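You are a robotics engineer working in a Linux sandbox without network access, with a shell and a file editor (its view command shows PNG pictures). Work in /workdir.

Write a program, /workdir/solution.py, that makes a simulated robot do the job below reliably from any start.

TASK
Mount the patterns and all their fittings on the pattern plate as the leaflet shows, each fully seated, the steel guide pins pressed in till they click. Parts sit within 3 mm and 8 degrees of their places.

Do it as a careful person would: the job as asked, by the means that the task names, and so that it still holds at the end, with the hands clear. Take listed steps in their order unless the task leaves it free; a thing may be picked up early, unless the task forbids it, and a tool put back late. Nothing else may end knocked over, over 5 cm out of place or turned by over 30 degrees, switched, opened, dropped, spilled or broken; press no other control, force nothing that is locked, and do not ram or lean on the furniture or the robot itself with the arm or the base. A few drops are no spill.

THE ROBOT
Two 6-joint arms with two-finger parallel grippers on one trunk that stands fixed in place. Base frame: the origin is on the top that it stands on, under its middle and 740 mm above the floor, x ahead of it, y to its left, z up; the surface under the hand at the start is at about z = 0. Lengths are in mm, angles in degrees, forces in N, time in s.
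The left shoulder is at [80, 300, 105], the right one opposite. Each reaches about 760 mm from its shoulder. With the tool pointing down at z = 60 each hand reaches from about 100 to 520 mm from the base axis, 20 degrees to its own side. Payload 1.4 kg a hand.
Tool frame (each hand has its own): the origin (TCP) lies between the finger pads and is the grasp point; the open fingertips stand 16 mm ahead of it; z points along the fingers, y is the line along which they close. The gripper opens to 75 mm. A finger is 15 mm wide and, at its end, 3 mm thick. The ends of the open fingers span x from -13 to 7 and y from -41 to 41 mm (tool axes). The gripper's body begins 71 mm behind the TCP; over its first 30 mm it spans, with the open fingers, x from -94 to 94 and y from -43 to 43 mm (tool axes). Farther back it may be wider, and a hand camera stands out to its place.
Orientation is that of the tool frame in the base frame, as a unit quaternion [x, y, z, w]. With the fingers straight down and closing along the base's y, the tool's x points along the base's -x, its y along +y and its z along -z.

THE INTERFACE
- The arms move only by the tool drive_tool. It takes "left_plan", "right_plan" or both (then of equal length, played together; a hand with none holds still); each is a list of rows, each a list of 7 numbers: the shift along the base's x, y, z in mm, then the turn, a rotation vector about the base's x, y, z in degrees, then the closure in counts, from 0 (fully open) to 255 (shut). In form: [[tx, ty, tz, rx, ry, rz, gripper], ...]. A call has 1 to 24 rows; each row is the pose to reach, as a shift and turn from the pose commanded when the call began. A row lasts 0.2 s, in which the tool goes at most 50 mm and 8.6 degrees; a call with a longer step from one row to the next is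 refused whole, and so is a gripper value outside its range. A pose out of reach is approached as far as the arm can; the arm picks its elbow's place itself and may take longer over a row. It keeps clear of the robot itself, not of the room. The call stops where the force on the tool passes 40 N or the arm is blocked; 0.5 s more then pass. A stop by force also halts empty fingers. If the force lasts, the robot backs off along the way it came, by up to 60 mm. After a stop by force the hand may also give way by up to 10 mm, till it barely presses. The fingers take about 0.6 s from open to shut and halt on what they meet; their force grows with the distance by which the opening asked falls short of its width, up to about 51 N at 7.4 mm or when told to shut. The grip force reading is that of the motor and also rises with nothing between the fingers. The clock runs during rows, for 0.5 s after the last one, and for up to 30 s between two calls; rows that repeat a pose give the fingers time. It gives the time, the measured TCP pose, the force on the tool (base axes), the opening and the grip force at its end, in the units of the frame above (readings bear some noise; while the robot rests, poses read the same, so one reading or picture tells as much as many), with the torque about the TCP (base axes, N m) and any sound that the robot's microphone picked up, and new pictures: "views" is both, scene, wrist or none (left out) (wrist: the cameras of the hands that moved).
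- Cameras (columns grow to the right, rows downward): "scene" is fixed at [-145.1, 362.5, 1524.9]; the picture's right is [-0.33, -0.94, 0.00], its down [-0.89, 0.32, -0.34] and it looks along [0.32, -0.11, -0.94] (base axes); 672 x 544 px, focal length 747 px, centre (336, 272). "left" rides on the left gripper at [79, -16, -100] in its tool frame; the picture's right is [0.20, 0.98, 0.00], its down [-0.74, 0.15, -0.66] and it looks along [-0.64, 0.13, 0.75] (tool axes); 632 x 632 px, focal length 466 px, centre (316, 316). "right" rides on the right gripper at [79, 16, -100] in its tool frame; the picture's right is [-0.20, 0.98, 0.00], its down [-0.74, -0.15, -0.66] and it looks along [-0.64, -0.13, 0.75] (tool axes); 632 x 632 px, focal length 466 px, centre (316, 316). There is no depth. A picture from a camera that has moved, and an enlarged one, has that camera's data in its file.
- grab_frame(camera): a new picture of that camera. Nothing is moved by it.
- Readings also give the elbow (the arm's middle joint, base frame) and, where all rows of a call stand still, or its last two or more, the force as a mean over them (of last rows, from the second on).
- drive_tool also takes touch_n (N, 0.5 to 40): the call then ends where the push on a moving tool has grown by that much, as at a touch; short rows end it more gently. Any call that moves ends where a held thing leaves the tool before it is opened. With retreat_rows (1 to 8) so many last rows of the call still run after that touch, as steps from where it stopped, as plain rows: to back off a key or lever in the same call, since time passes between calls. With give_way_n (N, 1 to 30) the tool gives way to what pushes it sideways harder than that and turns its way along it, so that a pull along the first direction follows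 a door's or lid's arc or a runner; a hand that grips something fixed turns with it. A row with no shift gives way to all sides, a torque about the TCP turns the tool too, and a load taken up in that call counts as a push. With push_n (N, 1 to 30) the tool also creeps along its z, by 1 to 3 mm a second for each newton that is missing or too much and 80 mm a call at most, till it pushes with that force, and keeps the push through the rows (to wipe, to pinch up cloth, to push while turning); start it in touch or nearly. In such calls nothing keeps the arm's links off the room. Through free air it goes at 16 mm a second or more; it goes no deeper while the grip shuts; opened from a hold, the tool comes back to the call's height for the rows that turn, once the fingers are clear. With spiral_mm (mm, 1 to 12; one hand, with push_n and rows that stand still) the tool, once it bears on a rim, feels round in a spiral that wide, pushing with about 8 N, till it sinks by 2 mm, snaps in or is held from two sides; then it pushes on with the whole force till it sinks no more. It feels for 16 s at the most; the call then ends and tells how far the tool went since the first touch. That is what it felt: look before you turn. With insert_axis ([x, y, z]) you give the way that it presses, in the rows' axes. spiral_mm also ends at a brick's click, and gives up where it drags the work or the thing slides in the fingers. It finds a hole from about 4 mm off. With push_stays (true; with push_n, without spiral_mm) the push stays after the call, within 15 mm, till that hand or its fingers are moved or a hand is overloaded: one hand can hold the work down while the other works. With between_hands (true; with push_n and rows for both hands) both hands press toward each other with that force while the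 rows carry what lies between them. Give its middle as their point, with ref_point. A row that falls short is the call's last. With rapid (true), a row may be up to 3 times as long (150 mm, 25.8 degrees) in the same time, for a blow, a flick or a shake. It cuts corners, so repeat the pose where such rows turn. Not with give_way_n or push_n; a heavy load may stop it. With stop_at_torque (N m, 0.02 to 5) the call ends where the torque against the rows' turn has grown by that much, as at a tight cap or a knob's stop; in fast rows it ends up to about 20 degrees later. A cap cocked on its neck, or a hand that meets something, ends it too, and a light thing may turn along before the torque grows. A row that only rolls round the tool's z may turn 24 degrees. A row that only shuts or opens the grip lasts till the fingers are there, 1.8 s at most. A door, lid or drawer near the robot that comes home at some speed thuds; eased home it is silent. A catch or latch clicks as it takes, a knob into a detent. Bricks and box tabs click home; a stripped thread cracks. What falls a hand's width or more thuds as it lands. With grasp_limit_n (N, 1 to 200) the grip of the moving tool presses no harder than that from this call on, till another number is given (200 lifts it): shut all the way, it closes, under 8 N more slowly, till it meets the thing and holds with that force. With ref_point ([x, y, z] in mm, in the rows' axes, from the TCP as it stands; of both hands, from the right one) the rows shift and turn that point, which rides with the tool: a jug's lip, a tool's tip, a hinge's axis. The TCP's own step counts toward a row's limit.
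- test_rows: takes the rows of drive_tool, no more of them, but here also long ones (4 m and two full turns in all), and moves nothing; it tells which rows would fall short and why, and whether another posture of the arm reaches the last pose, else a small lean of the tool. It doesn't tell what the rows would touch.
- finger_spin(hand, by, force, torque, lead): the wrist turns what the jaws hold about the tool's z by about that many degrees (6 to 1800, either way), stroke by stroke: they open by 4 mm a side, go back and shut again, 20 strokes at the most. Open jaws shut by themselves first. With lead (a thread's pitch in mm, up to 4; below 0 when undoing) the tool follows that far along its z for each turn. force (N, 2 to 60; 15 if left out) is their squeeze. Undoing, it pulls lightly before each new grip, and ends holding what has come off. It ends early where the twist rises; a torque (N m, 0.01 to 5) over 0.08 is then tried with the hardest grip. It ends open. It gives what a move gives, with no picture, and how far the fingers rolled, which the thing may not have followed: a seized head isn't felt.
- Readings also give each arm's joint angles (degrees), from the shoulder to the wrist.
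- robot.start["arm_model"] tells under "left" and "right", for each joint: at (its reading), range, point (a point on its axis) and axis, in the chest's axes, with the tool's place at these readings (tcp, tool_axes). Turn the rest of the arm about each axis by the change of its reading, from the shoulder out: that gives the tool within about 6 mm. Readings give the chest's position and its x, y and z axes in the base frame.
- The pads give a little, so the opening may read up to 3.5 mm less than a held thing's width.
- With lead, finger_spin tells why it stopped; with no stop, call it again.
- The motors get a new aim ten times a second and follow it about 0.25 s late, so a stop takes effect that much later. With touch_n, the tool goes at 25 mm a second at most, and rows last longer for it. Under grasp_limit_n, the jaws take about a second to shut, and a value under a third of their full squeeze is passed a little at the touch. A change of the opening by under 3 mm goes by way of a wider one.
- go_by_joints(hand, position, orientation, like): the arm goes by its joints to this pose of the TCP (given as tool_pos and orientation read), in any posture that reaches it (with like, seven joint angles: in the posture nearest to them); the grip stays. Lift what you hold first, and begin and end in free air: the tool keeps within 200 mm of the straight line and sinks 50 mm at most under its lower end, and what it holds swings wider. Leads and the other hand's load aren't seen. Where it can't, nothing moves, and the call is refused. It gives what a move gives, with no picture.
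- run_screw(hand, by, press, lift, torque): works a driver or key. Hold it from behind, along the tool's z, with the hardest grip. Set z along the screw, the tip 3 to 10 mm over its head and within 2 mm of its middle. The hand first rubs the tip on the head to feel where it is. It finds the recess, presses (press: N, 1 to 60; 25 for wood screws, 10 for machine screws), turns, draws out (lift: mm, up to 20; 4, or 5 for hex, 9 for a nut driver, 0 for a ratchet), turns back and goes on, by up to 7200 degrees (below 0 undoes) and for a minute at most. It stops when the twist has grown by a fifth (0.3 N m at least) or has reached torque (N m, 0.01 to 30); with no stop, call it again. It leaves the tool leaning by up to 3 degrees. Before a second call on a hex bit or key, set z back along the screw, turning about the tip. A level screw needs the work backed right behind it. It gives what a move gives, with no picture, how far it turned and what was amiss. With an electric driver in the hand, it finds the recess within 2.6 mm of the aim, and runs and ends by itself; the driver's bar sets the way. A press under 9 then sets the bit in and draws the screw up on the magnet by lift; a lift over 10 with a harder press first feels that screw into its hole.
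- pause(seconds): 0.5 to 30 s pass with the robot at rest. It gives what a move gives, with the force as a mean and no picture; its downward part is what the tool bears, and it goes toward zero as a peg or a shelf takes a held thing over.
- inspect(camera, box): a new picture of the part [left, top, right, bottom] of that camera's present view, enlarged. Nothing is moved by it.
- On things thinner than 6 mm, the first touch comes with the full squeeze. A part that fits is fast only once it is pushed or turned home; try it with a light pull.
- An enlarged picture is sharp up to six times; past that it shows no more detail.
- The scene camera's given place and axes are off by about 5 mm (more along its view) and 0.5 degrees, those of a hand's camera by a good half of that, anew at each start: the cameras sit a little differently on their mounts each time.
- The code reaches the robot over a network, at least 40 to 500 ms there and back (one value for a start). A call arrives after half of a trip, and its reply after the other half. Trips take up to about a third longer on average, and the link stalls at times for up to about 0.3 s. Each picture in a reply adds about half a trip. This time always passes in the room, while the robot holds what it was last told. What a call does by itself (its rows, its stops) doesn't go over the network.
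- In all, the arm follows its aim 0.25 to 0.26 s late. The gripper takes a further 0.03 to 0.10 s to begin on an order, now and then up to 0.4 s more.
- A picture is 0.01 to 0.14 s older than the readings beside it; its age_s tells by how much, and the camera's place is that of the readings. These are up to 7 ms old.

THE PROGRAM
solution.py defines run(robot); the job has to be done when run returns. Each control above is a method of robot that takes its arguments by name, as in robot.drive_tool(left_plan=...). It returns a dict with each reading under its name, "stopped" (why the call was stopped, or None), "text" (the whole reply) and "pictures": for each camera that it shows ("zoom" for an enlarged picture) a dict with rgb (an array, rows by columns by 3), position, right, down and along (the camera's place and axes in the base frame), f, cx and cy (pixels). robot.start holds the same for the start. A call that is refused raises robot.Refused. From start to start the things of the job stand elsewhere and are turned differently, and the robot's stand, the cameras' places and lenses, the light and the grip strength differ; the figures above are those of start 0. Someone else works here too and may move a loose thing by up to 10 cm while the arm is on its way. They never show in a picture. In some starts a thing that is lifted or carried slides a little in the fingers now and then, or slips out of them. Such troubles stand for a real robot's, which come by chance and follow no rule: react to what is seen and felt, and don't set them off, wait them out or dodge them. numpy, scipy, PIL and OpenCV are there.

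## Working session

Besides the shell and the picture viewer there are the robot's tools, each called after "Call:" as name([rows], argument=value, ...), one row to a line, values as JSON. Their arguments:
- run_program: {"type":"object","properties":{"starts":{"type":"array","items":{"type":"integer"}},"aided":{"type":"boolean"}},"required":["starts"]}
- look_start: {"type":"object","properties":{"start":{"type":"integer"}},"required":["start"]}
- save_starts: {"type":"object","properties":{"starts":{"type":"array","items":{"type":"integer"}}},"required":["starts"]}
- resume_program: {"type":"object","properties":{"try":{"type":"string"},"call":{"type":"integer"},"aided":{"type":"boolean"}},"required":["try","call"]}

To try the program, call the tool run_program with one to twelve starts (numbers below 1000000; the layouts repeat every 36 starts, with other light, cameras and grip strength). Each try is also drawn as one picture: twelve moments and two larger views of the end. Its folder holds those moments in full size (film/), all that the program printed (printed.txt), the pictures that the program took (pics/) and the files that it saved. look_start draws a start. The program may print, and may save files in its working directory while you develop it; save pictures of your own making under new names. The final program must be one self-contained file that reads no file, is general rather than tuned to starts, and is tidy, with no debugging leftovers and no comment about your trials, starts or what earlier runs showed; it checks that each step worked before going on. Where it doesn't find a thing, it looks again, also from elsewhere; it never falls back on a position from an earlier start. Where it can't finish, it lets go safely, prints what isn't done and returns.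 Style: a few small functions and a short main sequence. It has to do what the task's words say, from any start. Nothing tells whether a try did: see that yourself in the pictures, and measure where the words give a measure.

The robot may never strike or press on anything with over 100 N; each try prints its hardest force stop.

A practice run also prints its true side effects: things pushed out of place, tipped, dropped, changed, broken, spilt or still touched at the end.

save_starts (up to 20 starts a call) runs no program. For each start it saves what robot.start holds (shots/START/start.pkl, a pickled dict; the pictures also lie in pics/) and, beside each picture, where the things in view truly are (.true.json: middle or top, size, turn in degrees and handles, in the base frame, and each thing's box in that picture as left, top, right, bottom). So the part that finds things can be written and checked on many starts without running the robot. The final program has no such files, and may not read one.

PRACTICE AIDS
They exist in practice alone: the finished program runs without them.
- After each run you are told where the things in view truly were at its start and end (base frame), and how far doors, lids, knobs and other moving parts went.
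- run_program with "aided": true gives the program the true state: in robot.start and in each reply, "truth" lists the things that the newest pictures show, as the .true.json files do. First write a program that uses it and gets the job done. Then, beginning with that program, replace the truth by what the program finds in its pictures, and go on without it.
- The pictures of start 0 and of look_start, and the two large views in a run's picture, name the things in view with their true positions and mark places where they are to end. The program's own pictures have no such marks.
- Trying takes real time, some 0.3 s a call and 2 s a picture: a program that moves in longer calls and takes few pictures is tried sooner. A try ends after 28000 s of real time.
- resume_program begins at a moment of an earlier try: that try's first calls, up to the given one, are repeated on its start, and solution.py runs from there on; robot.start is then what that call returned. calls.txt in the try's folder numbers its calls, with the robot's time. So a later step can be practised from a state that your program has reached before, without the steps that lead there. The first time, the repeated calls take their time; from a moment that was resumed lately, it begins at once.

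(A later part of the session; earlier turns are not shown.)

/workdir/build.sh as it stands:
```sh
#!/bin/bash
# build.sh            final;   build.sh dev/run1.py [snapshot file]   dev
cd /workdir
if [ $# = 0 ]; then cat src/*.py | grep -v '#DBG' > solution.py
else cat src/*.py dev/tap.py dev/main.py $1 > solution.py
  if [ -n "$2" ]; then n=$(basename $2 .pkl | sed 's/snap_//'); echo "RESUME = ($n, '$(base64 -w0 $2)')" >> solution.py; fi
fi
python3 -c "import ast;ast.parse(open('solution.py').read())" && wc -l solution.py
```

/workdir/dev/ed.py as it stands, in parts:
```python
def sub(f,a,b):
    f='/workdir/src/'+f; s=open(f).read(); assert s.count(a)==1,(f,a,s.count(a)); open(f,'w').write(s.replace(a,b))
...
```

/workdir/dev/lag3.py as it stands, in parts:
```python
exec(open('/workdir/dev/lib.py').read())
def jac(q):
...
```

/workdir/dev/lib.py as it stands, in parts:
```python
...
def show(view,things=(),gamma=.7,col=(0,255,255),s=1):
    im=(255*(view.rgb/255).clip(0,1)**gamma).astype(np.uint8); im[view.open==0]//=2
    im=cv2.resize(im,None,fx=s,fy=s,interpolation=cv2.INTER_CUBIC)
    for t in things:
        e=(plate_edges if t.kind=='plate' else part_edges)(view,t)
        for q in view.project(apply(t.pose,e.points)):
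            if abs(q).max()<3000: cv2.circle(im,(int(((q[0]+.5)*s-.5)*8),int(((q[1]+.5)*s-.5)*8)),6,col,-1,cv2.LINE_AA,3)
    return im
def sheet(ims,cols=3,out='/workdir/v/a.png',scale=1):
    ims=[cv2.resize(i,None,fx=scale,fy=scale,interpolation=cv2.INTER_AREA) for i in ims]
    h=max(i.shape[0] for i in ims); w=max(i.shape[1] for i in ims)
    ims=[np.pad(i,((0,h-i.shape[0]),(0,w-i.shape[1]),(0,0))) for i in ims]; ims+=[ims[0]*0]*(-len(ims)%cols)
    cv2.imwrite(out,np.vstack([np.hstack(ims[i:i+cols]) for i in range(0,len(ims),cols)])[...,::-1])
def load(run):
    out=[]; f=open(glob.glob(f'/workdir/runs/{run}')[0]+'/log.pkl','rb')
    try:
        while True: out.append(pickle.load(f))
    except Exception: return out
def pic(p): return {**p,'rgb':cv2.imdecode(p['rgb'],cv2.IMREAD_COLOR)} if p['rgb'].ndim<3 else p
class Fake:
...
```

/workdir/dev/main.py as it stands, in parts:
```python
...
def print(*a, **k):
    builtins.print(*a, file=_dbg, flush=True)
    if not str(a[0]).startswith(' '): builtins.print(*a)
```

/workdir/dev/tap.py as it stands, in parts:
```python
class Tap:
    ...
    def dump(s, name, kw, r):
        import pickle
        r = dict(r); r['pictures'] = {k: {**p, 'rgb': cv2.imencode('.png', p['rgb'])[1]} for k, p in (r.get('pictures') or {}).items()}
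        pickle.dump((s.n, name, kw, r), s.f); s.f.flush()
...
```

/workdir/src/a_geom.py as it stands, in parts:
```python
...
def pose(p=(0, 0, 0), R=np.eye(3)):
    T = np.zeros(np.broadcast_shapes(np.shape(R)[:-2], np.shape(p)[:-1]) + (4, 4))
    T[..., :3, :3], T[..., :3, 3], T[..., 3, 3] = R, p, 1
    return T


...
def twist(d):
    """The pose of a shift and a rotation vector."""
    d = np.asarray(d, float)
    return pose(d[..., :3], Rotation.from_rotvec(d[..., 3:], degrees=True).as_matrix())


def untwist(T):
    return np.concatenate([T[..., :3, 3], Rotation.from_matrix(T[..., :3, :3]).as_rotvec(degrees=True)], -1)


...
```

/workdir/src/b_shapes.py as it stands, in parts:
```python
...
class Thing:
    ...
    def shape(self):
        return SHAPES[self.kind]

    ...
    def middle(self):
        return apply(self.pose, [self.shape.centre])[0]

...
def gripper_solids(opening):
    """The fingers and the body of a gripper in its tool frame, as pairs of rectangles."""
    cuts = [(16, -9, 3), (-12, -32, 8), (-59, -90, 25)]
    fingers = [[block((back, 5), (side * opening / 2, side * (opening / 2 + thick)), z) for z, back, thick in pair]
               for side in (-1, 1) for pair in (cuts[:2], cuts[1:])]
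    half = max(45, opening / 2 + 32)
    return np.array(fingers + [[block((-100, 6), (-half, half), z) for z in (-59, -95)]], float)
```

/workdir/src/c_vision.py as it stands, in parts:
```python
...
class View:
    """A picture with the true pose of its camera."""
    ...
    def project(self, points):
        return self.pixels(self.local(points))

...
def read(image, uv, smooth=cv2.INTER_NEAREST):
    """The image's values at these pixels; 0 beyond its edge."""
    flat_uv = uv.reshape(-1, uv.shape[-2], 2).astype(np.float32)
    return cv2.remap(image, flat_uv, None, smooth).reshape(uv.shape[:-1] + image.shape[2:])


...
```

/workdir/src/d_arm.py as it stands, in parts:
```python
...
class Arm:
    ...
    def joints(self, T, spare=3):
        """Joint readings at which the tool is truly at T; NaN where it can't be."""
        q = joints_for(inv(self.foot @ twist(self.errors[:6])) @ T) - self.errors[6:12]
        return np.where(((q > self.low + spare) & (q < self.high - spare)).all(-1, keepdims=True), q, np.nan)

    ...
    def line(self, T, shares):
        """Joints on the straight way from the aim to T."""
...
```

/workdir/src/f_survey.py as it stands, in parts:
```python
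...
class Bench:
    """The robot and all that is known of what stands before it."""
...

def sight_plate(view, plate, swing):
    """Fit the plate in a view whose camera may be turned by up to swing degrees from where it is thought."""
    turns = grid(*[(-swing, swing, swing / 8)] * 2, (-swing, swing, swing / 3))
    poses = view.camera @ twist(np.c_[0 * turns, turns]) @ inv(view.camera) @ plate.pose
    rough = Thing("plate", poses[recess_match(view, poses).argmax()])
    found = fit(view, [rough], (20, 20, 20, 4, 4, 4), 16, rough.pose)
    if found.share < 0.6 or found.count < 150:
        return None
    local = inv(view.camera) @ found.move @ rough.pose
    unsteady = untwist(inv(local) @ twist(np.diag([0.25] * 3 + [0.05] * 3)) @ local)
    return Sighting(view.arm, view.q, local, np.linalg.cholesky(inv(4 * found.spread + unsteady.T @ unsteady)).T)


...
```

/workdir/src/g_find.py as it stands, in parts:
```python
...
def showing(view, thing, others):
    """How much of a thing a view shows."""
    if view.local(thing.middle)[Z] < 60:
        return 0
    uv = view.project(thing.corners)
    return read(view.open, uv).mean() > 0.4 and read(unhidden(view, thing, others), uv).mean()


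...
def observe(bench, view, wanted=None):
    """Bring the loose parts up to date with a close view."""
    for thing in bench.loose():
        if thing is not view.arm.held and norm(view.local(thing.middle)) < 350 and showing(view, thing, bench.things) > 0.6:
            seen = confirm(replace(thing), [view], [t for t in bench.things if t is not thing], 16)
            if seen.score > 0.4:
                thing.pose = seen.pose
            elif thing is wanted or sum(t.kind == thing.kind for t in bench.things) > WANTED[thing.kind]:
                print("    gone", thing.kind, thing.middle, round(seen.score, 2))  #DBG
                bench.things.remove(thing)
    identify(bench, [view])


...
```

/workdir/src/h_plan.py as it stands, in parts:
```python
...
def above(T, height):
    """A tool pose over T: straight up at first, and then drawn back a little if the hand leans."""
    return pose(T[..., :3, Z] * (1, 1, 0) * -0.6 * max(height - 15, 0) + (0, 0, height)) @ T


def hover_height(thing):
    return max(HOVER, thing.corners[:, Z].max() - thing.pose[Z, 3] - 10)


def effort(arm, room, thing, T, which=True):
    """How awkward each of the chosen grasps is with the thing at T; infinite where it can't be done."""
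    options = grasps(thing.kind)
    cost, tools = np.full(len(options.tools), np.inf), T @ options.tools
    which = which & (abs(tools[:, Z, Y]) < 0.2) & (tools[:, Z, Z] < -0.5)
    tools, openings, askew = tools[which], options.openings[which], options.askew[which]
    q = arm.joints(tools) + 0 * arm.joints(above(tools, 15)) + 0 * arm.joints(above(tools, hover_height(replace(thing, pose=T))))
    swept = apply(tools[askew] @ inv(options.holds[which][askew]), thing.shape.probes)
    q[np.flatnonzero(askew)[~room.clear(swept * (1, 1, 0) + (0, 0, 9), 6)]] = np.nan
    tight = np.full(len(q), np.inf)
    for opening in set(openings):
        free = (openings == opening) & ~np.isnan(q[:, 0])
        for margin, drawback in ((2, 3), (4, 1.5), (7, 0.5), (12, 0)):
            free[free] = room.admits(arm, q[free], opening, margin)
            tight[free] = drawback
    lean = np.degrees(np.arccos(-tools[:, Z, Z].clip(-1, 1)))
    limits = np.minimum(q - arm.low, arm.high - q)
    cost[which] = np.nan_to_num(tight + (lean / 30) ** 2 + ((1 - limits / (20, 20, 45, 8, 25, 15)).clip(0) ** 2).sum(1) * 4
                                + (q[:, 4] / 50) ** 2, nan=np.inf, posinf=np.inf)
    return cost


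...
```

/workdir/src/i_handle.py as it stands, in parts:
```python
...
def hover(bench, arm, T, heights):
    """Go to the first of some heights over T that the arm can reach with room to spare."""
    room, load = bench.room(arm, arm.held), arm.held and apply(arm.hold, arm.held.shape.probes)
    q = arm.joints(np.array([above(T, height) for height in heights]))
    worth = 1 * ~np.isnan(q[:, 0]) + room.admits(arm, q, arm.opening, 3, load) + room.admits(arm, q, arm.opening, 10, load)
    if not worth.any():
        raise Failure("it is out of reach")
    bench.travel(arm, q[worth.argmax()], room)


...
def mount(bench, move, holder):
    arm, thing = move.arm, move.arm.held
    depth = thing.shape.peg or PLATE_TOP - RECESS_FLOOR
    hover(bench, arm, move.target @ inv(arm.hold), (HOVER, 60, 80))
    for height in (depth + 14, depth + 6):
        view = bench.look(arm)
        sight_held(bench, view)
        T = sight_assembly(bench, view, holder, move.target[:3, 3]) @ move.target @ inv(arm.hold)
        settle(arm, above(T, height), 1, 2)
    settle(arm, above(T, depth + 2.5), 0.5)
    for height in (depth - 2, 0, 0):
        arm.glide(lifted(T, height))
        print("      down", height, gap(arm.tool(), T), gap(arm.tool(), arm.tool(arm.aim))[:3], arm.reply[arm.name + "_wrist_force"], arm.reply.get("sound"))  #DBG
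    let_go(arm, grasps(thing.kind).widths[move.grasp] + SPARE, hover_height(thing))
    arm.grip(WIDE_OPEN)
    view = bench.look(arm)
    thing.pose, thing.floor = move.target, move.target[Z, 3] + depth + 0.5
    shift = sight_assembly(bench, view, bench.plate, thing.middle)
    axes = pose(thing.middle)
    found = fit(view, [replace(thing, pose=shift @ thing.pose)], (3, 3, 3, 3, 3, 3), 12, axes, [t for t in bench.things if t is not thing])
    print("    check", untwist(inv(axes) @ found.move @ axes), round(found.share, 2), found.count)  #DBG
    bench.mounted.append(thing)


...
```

View /workdir/runs/020_start0/film.png

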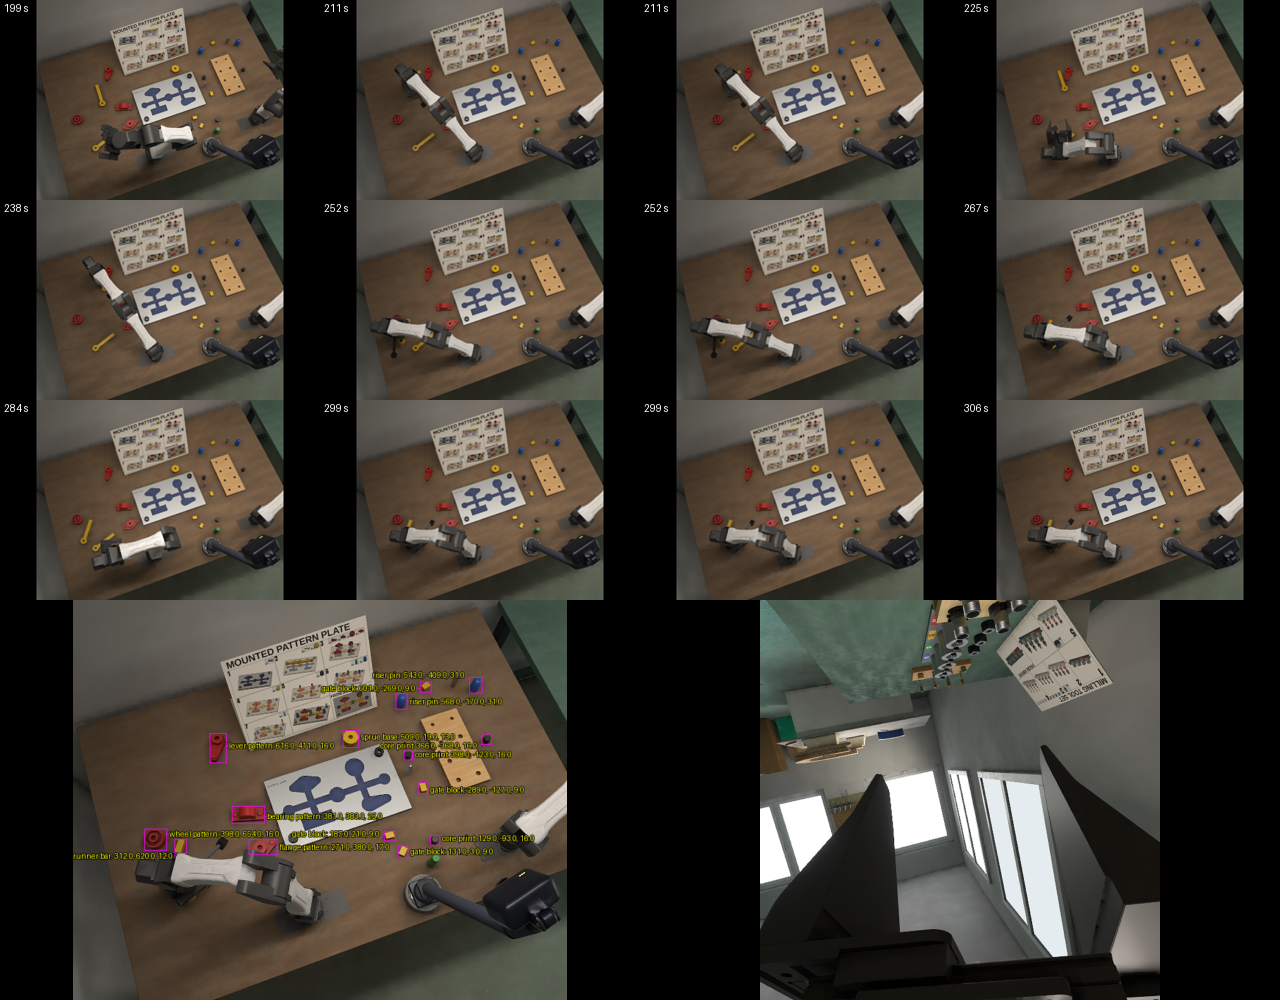

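```bash
cd /workdir && cat >> dev/main.py <<'E'
_fit, _fits = fit, open('fits.pkl', 'wb')
def fit(view, things, sigma, reach, axes=None, others=()):
    import pickle, sys
    found = _fit(view, things, sigma, reach, axes, others)
    who = sys._getframe(1).f_code.co_name
    if hasattr(view, 'arm') and who not in ('sight_plate', '<listcomp>', 'confirm'):
        T = list(dict.fromkeys(list(things) + list(others)))
        pickle.dump(dict(n=view.arm.robot.n, who=who, camera=view.camera, open=cv2.imencode('.png', view.open)[1], all=[(t.kind, t.pose, t.floor) for t in T],
                         things=[T.index(t) for t in things], others=[T.index(t) for t in others], sigma=sigma, reach=reach, axes=axes, move=found.move, share=found.share), _fits); _fits.flush()
    return found
E
cat >> dev/lib.py <<'E'
def fits_of(run):
    L={n:rep for n,_,_,rep in load(run)}; f=open(glob.glob(f'/workdir/runs/{run}')[0]+'/fits.pkl','rb')
    while True:
        try: d=pickle.load(f)
        except Exception: return
        n=d['n']
        while not L[n]['pictures']: n-=1
        d['view']=View(pic(next(iter(L[n]['pictures'].values()))),d['camera']); d['view'].open=cv2.imdecode(d['open'],0)
        T=[Thing(*t) for t in d['all']]; d['things']=[T[i] for i in d['things']]; d['others']=[T[i] for i in d['others']]
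        yield d
def overlay(d,move=None,s=1,zoom=None):
    move=d['move'] if move is None else move; v=d['view']; T=[replace(t,pose=move@t.pose) for t in d['things']]
    im=show(v,T,s=s)
    if zoom:
        c=v.project(d['axes'][None,:3,3] if d['axes'] is not None else T[0].middle[None])[0].clip(zoom,632-zoom).astype(int)
        im=im[(c[1]-zoom)*s:(c[1]+zoom)*s,(c[0]-zoom)*s:(c[0]+zoom)*s].copy()
    cv2.putText(im,f"{d['n']} {d['who']} {d['share']:.2f}",(3,16),0,.6,(255,255,0),2); return im
E
cat > dev/fits.py <<'E'
exec(open('/workdir/dev/lib.py').read())
# fits.py RUN "[calls]" [scale] [zoom]
ns=eval(sys.argv[2]); sc=float(sys.argv[3]) if len(sys.argv)>3 else .75; zoom=int(sys.argv[4]) if len(sys.argv)>4 else None
ims=[overlay(d,s=2 if sc>1 else 1,zoom=zoom) for d in fits_of(sys.argv[1]) if d['n'] in ns]
sc=sc/2 if sc>1 else sc
sheet(ims,max(1,min(len(ims),int(1500//(ims[0].shape[1]*sc)))),scale=sc)
E
cat > /tmp/e.py <<'E'
import sys; sys.path.insert(0,'/workdir/dev')
from ed import *
sub('g_find.py','showing(view, thing, bench.things) > 0.6','showing(view, thing, bench.things) > 0.7')
sub('h_plan.py','''    q = arm.joints(tools) + 0 * arm.joints(above(tools, 15)) + 0 * arm.joints(above(tools, hover_height(replace(thing, pose=T))))
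''','''    way = arm.joints(np.array([above(tools, height) for height in (0, 15, hover_height(replace(thing, pose=T)))]), 4)
    q = way[0] + 0 * way.sum(0)
''')
sub('h_plan.py','limits = np.minimum(q - arm.low, arm.high - q)','limits = np.minimum(way - arm.low, arm.high - way).min(0)')
sub('h_plan.py','(20, 20, 45, 8, 25, 15)','(20, 20, 45, 15, 25, 18)')
sub('i_handle.py','for height in heights]))','for height in heights]), 1)')
E
python3 /tmp/e.py; sed -i 's/(HOVER, 60, 80)/(HOVER, 60, 80, 30)/' src/i_handle.py dev/x1.py;  ./build.sh dev/x1.py runs/014_start0/snap_98.pkl
```

```text
1558 solution.py
```

Call:
resume_program(try="014_start0", call=98)

```text
start 0: the program crashed; ended at 538 s after 156 calls; force stops 0; side effects: none; picture: runs/021_start0/film.png
truly, at the start (base frame, mm): flange pattern middle [271.0, 380.0, 17.0], turned 100.0 degrees; wheel pattern middle [398.0, 654.0, 16.0], turned 43.0 degrees; bearing pattern middle [381.0, 383.0, 25.0], turned 74.0 degrees; lever pattern middle [616.0, 411.0, 16.0], turned 152.0 degrees; sprue base middle [509.0, 19.0, 13.0], turned 135.0 degrees; runner bar middle [224.0, 547.0, 12.0], turned 110.0 degrees; runner bar middle [496.0, 494.0, 12.0], turned -180.0 degrees; gate block middle [289.0, -127.0, 9.0], turned -97.0 degrees; gate block middle [131.0, 3.0, 9.0], turned -137.0 degrees; gate block middle [601.0, -269.0, 9.0], turned -162.0 degrees; gate block middle [187.0, 21.0, 9.0], turned 173.0 degrees; core print middle [366.0, -368.0, 16.0], turned -62.0 degrees; core print middle [129.0, -93.0, 16.0], turned -13.0 degrees; core print middle [398.0, -123.0, 16.0], turned -45.0 degrees; riser pin middle [568.0, -170.0, 31.0], turned -110.0 degrees; riser pin middle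 [543.0, -409.0, 31.0], turned -20.0 degrees
truly, at the end (base frame, mm): flange pattern middle [271.0, 380.0, 17.0], turned 100.0 degrees; wheel pattern middle [398.0, 654.0, 16.0], turned 43.0 degrees; bearing pattern middle [381.0, 383.0, 25.0], turned 74.0 degrees; lever pattern middle [616.0, 411.0, 16.0], turned 152.0 degrees; sprue base middle [381.0, 88.0, 33.0], turned 146.0 degrees; runner bar middle [350.0, 212.0, 30.0], turned 91.0 degrees; runner bar middle [348.0, 31.0, 32.0], turned -89.0 degrees; gate block middle [289.0, -127.0, 9.0], turned -97.0 degrees; gate block middle [131.0, 3.0, 9.0], turned -137.0 degrees; gate block middle [601.0, -269.0, 9.0], turned -162.0 degrees; gate block middle [187.0, 21.0, 9.0], turned 173.0 degrees; core print middle [366.0, -368.0, 16.0], turned -62.0 degrees; core print middle [129.0, -93.0, 16.0], turned -13.0 degrees; riser pin middle [568.0, -170.0, 31.0], turned -110.0 degrees; riser pin middle [543.0, -409.0, 31.0], turned -20.0 degrees; sprue pin middle [71.0, -59.0, 41.0], turned -89.0 degrees
 0.  9.7] [ 1.1 -0.8  6.9] enc [ 0.7 -1.2  6.4 -1.1 -0.5  0.1] vis [ 1.4 -2.5  6.  -0.9 -0.6  0.2] [-1.5, 2.0, 0.5]
RES B [-0.2  0.4  9.3] [ 0.6 -0.8  6.6] enc [-0.2 -1.1  5.9 -0.9 -0.1 -0.1] vis [ 1.4 -1.7  5.7 -1.  -0.1 -0. ] [-1.2, 1.3, 1.3]
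RES A [-0.  -0.4  7.3] [-0.8  0.6  2. ] enc [-1.   0.3  0.8 -0.2  0.2  0.3] vis [ 2.1 -5.2 -3.5 -1.6 -2.7  0.1] [0.8, -0.4, 2.6]
RES B [0.6 0.2 8.6] [-0.1 -1.7  3.1] enc [ 0.2 -1.3  2.5 -0.5 -0.2 -0. ] vis [ 1.8 -2.1  2.3 -0.6 -0.9  0.1] [-1.7, 1.2, 1.1]
RES A [0.2 0.5 9.2] [-0.4 -0.1  2.9] enc [ 0.7  0.5  2.5 -0.3 -0.2 -0.3] vis [ 1.9 -0.4  2.8 -0.3 -0.4 -0.3] [-1.9, 1.9, 1.1]
RES B [ 0.2 -0.1  9.3] [-0.   0.4  3.4] enc [-0.5 -0.   2.9 -0.3  0.   0. ] vis [ 0.7 -0.1  3.1 -0.5 -0.1  0. ] [0.8, 0.2, 2.4]
RES A [-0.1  1.3  9. ] [0.3 1.1 2.3] enc [ 0.3  0.8 -0.1  0.4 -0.3 -0.2] vis [-3.3  5.6 -5.   2.   2.2 -0.6] [0.8, -0.3, 0.5]
RES B [-1.8 -0.   7.7] [-0.5 -0.7  2.6] enc [ 0.1 -0.3  2.3  0.1 -0.  -0. ] vis [-1.3 -1.3  2.4 -0.   0.2 -0. ] [-1.0, 0.6, 2.9]
RES A [ 0.7 -0.4  8.6] [0.4 0.2 2.7] enc [ 0.4  0.4  2.4  0.2 -0.2 -0. ] vis [-0.5 -0.3  2.4 -0.1  0.1 -0.1] [1.4, 0.5, 3.5]
RES B [ 0.  -0.2  8.5] [ 0.6 -0.5  3.6] enc [ 0.  -0.3  2.8  0.  -0.3 -0.1] vis [-0.9 -1.8  3.7 -0.4  0.5 -0. ] [-0.3, 0.8, 2.6]
RES A [-0.2  0.5  7.4] [1.3 0.1 2.5] enc [ 1.6  0.8  2.6  0.4 -0.5 -0.3] vis [ 0.6 -0.7  2.7 -0.1  0.2 -0.3] [3.1, -1.1, 3.7]
RES B [-0.5 -0.9  7.9] [-0.   0.6  3.3] enc [-0.   0.6  3.   0.3 -0.  -0.2] vis [-0.7 -0.4  3.7  0.1  0.5 -0. ] [-0.2, 0.3, 5.0]
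Traceback (most recent call last):
  File "solution.py", line 1556, in run
    trials(b, move, holder, ['A', 'B', 'A', 'B', 'A', 'B', 'A'][:6] + [''.join(['A', ''])] if 0 else 'ABABAB')
    ~~~~~~^^^^^^^^^^^^^^^^^^^^^^^^^^^^^^^^^^^^^^^^^^^^^^^^^^^^^^^^^^^^^^^^^^^^^^^^^^^^^^^^^^^^^^^^^^^^^^^^^^^^
  File "solution.py", line 1531, in trials
    hover(bench, arm, move.target @ inv(arm.hold), (HOVER, 60, 80, 30))
    ~~~~~^^^^^^^^^^^^^^^^^^^^^^^^^^^^^^^^^^^^^^^^^^^^^^^^^^^^^^^^^^^^^^
  File "solution.py", line 1318, in hover
    bench.travel(arm, q[worth.argmax()], room)
    ~~~~~~~~~~~~^^^^^^^^^^^^^^^^^^^^^^^^^^^^^^
  File "solution.py", line 866, in travel
    raise Failure("the arm was stopped on its way")
<run_path>.Failure: the arm was stopped on its way
```

```bash
cd /workdir && cat runs/021_start0/dbg.txt | cut -c1-200 | grep -v '^    held\|^    plate' ; tail -22 runs/021_start0/dbg.txt | cut -c1-200
```

```text
  runner bar [510. 485.  11.] left c11.4 w18.0 tilt 20 final False [303. 583.] call 98
    gone runner bar [510.3 485.1  11.5] 0.0
FAILURE 103 runner bar it is not where it was
    new runner bar [595.  446.5  11.5] 0.85 1.0
  runner bar [595. 447.  12.] left c13.3 w34.0 tilt 20 final False [327. 522.] call 108
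    take [ 0.5  3.  -0.3 -0.1 -0.   1.3] 0.7 [ 0.8  0.6  0.   0.   0.  -0. ]
    grip 32.5 51.1 [-0.2 -0.2 -0.1  0.  -0.  -0. ]
      down [ 0.7  1.2  3.1  0.2 -0.3  0.2] [-0.2, 0.4, 3.6]
  runner bar [327. 522.  12.] left c3.7 w18.0 tilt 10 final True [353.  17.] call 126
    take [-1.9  3.6  1.1  0.1 -0.1  0.5] 0.84 [0. 0. 0. 0. 0. 0.]
    grip 17.2 51.1 [ 0.5 -0.2  0.4 -0.2 -0.2  0.1]
RES A [0.1 0.  9.7] [ 1.1 -0.8  6.9] enc [ 0.7 -1.2  6.4 -1.1 -0.5  0.1] vis [ 1.4 -2.5  6.  -0.9 -0.6  0.2] [-1.5, 2.0, 0.5]
RES B [-0.2  0.4  9.3] [ 0.6 -0.8  6.6] enc [-0.2 -1.1  5.9 -0.9 -0.1 -0.1] vis [ 1.4 -1.7  5.7 -1.  -0.1 -0. ] [-1.2, 1.3, 1.3]
RES A [-0.  -0.4  7.3] [-0.8  0.6  2. ] enc [-1.   0.3  0.8 -0.2  0.2  0.3] vis [ 2.1 -5.2 -3.5 -1.6 -2.7  0.1] [0.8, -0.4, 2.6]
RES B [0.6 0.2 8.6] [-0.1 -1.7  3.1] enc [ 0.2 -1.3  2.5 -0.5 -0.2 -0. ] vis [ 1.8 -2.1  2.3 -0.6 -0.9  0.1] [-1.7, 1.2, 1.1]
RES A [0.2 0.5 9.2] [-0.4 -0.1  2.9] enc [ 0.7  0.5  2.5 -0.3 -0.2 -0.3] vis [ 1.9 -0.4  2.8 -0.3 -0.4 -0.3] [-1.9, 1.9, 1.1]
RES B [ 0.2 -0.1  9.3] [-0.   0.4  3.4] enc [-0.5 -0.   2.9 -0.3  0.   0. ] vis [ 0.7 -0.1  3.1 -0.5 -0.1  0. ] [0.8, 0.2, 2.4]
  runner bar [238. 545.  12.] left c1.9 w18.0 tilt 0 final True [357. 206.] call 184
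    take [-1.1  2.1  1.3  0.   0.1  0.2] 0.78 [0. 0. 0. 0. 0. 0.]
    grip 17.2 50.6 [-0.3  0.9  0.7  0.  -0.1  0.1]
RES A [-0.1  1.3  9. ] [0.3 1.1 2.3] enc [ 0.3  0.8 -0.1  0.4 -0.3 -0.2] vis [-3.3  5.6 -5.   2.   2.2 -0.6] [0.8, -0.3, 0.5]
RES B [-1.8 -0.   7.7] [-0.5 -0.7  2.6] enc [ 0.1 -0.3  2.3  0.1 -0.  -0. ] vis [-1.3 -1.3  2.4 -0.   0.2 -0. ] [-1.0, 0.6, 2.9]
RES A [ 0.7 -0.4  8.6] [0.4 0.2 2.7] enc [ 0.4  0.4  2.4  0.2 -0.2 -0. ] vis [-0.5 -0.3  2.4 -0.1  0.1 -0.1] [1.4, 0.5, 3.5]
RES B [ 0.  -0.2  8.5] [ 0.6 -0.5  3.6] enc [ 0.  -0.3  2.8  0.  -0.3 -0.1] vis [-0.9 -1.8  3.7 -0.4  0.5 -0. ] [-0.3, 0.8, 2.6]
RES A [-0.2  0.5  7.4] [1.3 0.1 2.5] enc [ 1.6  0.8  2.6  0.4 -0.5 -0.3] vis [ 0.6 -0.7  2.7 -0.1  0.2 -0.3] [3.1, -1.1, 3.7]
RES B [-0.5 -0.9  7.9] [-0.   0.6  3.3] enc [-0.   0.6  3.   0.3 -0.  -0.2] vis [-0.7 -0.4  3.7  0.1  0.5 -0. ] [-0.2, 0.3, 5.0]
  sprue base [512.   9.  12.] right c4.3 w46.0 tilt 30 final True [355. 112.] call 241
    take [-0.1 -0.   1.9 -0.  -0.  -0.1] 0.99 [-0.5 -1.3  0.   0.   0.   1.1]
    grip 42.6 51.0 [-1.8 -0.2 -2.8 -0.5  0.6 -0. ]
   [stopped] 254 stopped in row 9 (right hand): the held thing left the tool; the commanded pose is now the measured one
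    held [-0.3 -0.1 -0.1 -0.3  0.3 -0. ] 1.0 144 [1.7 0.4 1.3 1.  0.5 0.2]
    plate [ 0.7  0.9 -0.4  0.4  0.2  0.3] 0.87 242 [0.1 0.1 0.1 0.1 0.1 0.1]
RES A [ 0.7 -0.4  8.6] [0.4 0.2 2.7] enc [ 0.4  0.4  2.4  0.2 -0.2 -0. ] vis [-0.5 -0.3  2.4 -0.1  0.1 -0.1] [1.4, 0.5, 3.5]
    held [ 0.9 -0.1 -0.4 -0.2 -0.1  0. ] 1.0 147 [1.5 0.4 1.2 0.9 0.5 0.2]
    plate [0.6 0.9 0.  0.5 0.3 0.3] 0.88 262 [0.1 0.1 0.1 0.1 0.1 0.1]
    held [ 0.4 -0.3 -0.6 -0.6  0.4 -0.1] 1.0 138 [1.6 0.4 1.3 1.  0.6 0.2]
    plate [ 0.8  1.  -0.3  0.5  0.2  0.2] 0.88 245 [0.1 0.1 0.1 0.1 0.1 0.1]
RES B [ 0.  -0.2  8.5] [ 0.6 -0.5  3.6] enc [ 0.  -0.3  2.8  0.  -0.3 -0.1] vis [-0.9 -1.8  3.7 -0.4  0.5 -0. ] [-0.3, 0.8, 2.6]
    held [ 0.2  0.1 -0.1  0.1 -0.1 -0. ] 1.0 146 [1.5 0.4 1.2 0.9 0.5 0.2]
    plate [ 0.7  1.  -0.2  0.4  0.2  0.3] 0.88 253 [0.1 0.1 0.1 0.1 0.1 0.1]
    held [ 0.2 -0.3 -0.5 -0.6  0.4 -0. ] 1.0 144 [1.6 0.4 1.2 0.9 0.6 0.2]
    plate [ 0.8  1.1 -0.2  0.5  0.3  0.4] 0.91 242 [0.1 0.1 0.1 0.1 0.1 0.1]
RES A [-0.2  0.5  7.4] [1.3 0.1 2.5] enc [ 1.6  0.8  2.6  0.4 -0.5 -0.3] vis [ 0.6 -0.7  2.7 -0.1  0.2 -0.3] [3.1, -1.1, 3.7]
    held [ 1.1 -0.3 -0.8 -0.6  0.1 -0. ] 1.0 140 [1.5 0.3 1.2 0.9 0.6 0.2]
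    plate [ 0.8  1.1 -0.3  0.4  0.2  0.4] 0.87 261 [0.1 0.1 0.1 0.1 0.1 0.1]
    held [ 0.5 -0.1 -0.5 -0.5  0.2 -0.1] 1.0 136 [1.6 0.3 1.2 0.9 0.6 0.2]
    plate [ 1.   1.3 -0.5  0.5  0.2  0.3] 0.88 245 [0.1 0.1 0.1 0.1 0.1 0.1]
RES B [-0.5 -0.9  7.9] [-0.   0.6  3.3] enc [-0.   0.6  3.   0.3 -0.  -0.2] vis [-0.7 -0.4  3.7  0.1  0.5 -0. ] [-0.2, 0.3, 5.0]
  sprue base [512.   9.  12.] right c4.3 w46.0 tilt 30 final True [355. 112.] call 241
    take [-0.1 -0.   1.9 -0.  -0.  -0.1] 0.99 [-0.5 -1.3  0.   0.   0.   1.1]
    grip 42.6 51.0 [-1.8 -0.2 -2.8 -0.5  0.6 -0. ]
   [stopped] 254 stopped in row 9 (right hand): the held thing left the tool; the commanded pose is now the measured one
```

View /workdir/runs/021_start0/film.png

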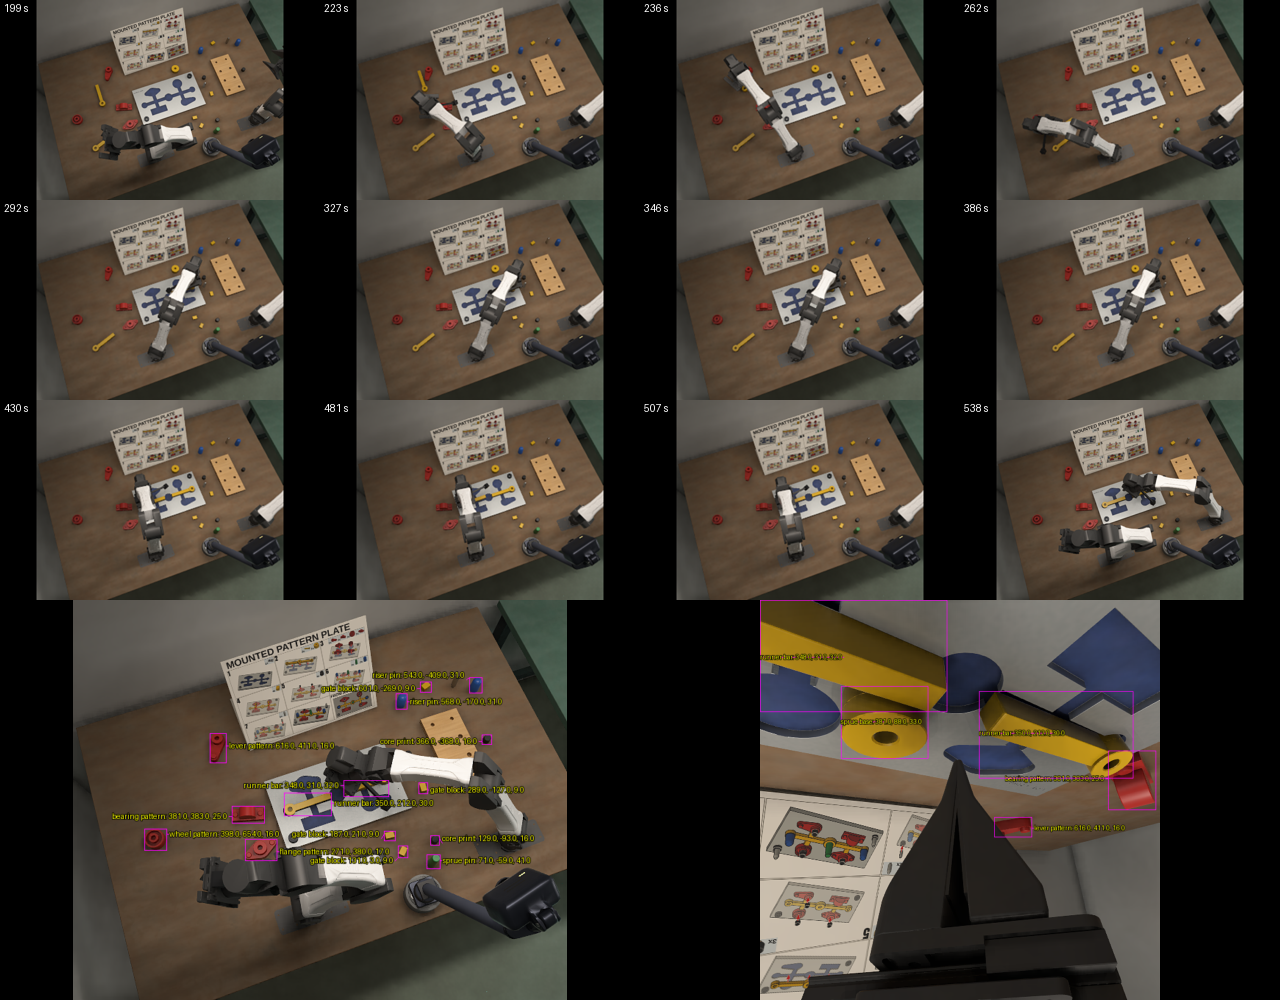

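```bash
cd /workdir && python3 - <<'E'
exec(open('/workdir/dev/lib.py').read())
for d in fits_of('021_start0'):
    ax=d['axes'] if d['axes'] is not None else pose(d['things'][0].middle)
    if d['who']!='sight_assembly' : print(d['n'],d['who'],untwist(inv(ax)@d['move']@ax).round(1),round(d['share'],2))
E
python3 dev/fits.py 021_start0 "[111,129,137,139,155,159,196,200]" .58
```

```text
113 take [ 0.5  3.  -0.3 -0.1 -0.   1.3] 0.7
121 sight_held [-0.7 -0.3 -3.1 -0.3  2.4  2.3] 0.96
131 take [-1.9  3.6  1.1  0.1 -0.1  0.5] 0.84
140 sight_held [ 1.5  1.  -1.7  0.8 -1.3  0.1] 1.0
142 sight_held [ 0.2  0.1  0.2  0.3 -0.3  0.1] 1.0
146 sight_held [-0.3  0.   0.1 -0.1  0.1 -0. ] 1.0
149 sight_held [ 0.1  0.  -0.1  0.  -0.  -0. ] 1.0
153 sight_held [-0.1  0.   0.1  0.  -0.1  0.1] 1.0
156 sight_held [-0.  -0.  -0.1 -0.   0.1  0. ] 1.0
160 sight_held [-4.5  1.5  4.9 -2.7 -1.5  0.7] 0.97
163 sight_held [-1.2  0.   0.5 -0.2  0.5 -0.1] 0.97
167 sight_held [-0.   0.   0.1 -0.6 -0.1  0.1] 0.97
170 sight_held [-0.1 -0.1 -0.3 -0.1  0.4 -0. ] 0.97
174 sight_held [ 0.1  0.   0.  -0.1 -0.1  0. ] 0.97
177 sight_held [ 0.4 -0.1 -0.3 -0.1  0.   0. ] 0.97
181 sight_held [ 0.3 -0.  -0.1 -0.1 -0.2  0.1] 0.98
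189 take [-1.1  2.1  1.3  0.   0.1  0.2] 0.78
197 sight_held [ 1.4  0.7 -0.7  1.2 -1.4  0.3] 1.0
199 sight_held [ 0.5  0.   0.   0.2 -0.3  0.1] 1.0
203 sight_held [-5.   1.5  4.8 -2.9 -1.4  0.2] 1.0
206 sight_held [-0.3 -0.  -0.1 -0.1  0.4 -0.1] 1.0
210 sight_held [ 0.1 -0.1 -0.1 -0.4  0.1 -0. ] 1.0
213 sight_held [ 0.2  0.  -0.1  0.1 -0.1 -0. ] 1.0
217 sight_held [-0.3 -0.1 -0.1 -0.3  0.3 -0. ] 1.0
220 sight_held [ 0.9 -0.1 -0.4 -0.2 -0.1  0. ] 1.0
224 sight_held [ 0.4 -0.3 -0.6 -0.6  0.4 -0.1] 1.0
227 sight_held [ 0.2  0.1 -0.1  0.1 -0.1 -0. ] 1.0
231 sight_held [ 0.2 -0.3 -0.5 -0.6  0.4 -0. ] 1.0
234 sight_held [ 1.1 -0.3 -0.8 -0.6  0.1 -0. ] 1.0
238 sight_held [ 0.5 -0.1 -0.5 -0.5  0.2 -0.1] 1.0
247 take [-0.1 -0.   1.9 -0.  -0.  -0.1] 0.99Traceback (most recent call last):
  File "/workdir/dev/fits.py", line 6, in <module>
    sheet(ims,max(1,min(len(ims),int(1500//(ims[0].shape[1]*sc)))),scale=sc)
                                            ~~~^^^
IndexError: list index out of range
```

```bash
cd /workdir && python3 dev/fits.py 021_start0 "[113,121,131,156,160,199,203,247]" .58
```

```text
(no output)
```

View /workdir/v/a.png

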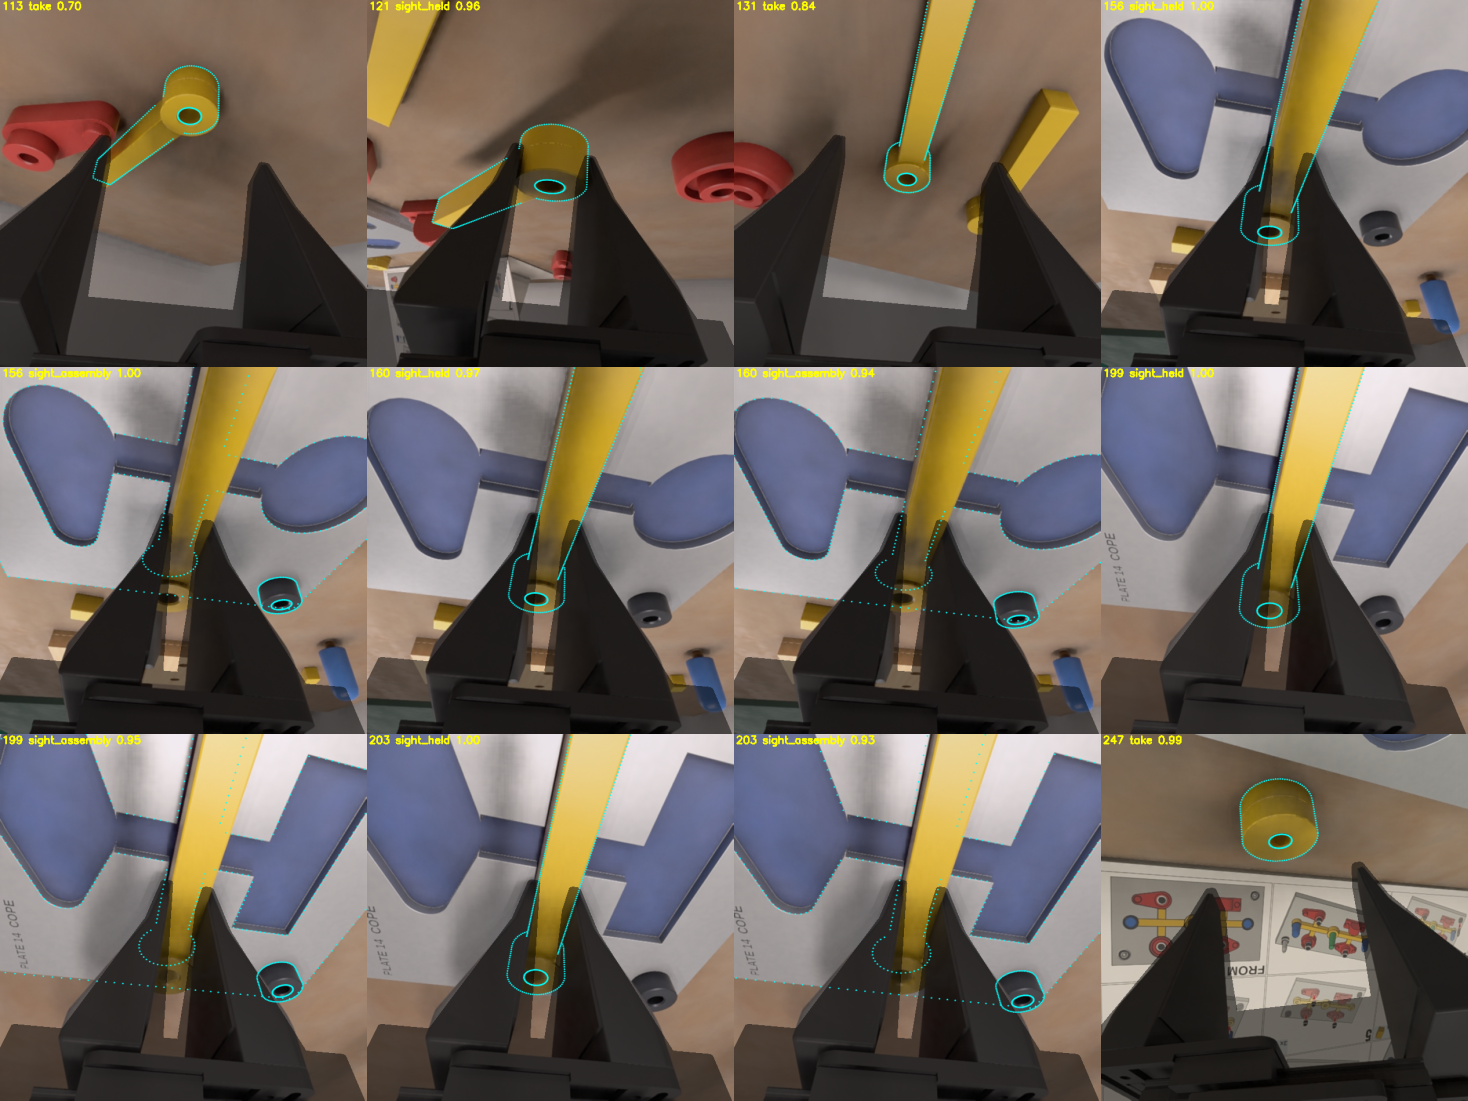

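```bash
cd /workdir && cat > dev/fing.py <<'E'
exec(open('/workdir/dev/lib.py').read())
L=load('021_start0'); b=Bench(Fake(load('014_start0'))); snap=pickle.load(open('/workdir/runs/014_start0/snap_98.pkl','rb'))
ims=[]
for n,name,kw,rep in L:
    if 'left_tool_pos' in rep: w={a:rep[a+'_grip_width'] for a in ('left','right')}
    if n in (156,121,131,247):
        k=kw['camera']; a=b.arms[k=='right']; e=snap['arms'][k=='right']['errors']
        v=View(pic(rep['pictures'][k]),a.mount@twist(e[12:])); im=(255*(v.rgb/255)**.5).astype(np.uint8); im=cv2.resize(im,None,fx=2,fy=2,interpolation=cv2.INTER_CUBIC)
        for s in gripper_solids(w[k]):
            uv=(v.project(s.reshape(-1,3))+.5)*2-.5
            for i,j in [(0,1),(1,3),(3,2),(2,0),(4,5),(5,7),(7,6),(6,4),(0,4),(1,5),(2,6),(3,7)]: cv2.line(im,tuple(uv[i].astype(int)),tuple(uv[j].astype(int)),(0,255,255),1,cv2.LINE_AA)
        ims.append(im[400:1200,100:1264]); print(n,w,e[12:])
sheet(ims,2,scale=.65)
E
python3 dev/fing.py
```

```text
121 {'left': 32.5, 'right': 75.1} [-0.34 -4.08  6.95  0.05  0.05  0.04]
131 {'left': 74.7, 'right': 75.1} [-0.34 -4.08  6.95  0.05  0.05  0.04]
156 {'left': 17.2, 'right': 75.1} [-0.34 -4.08  6.95  0.05  0.05  0.04]
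247 {'left': 32.3, 'right': 75.1} [ 0.22  0.04 -3.73  0.   -0.04 -0.  ]
```

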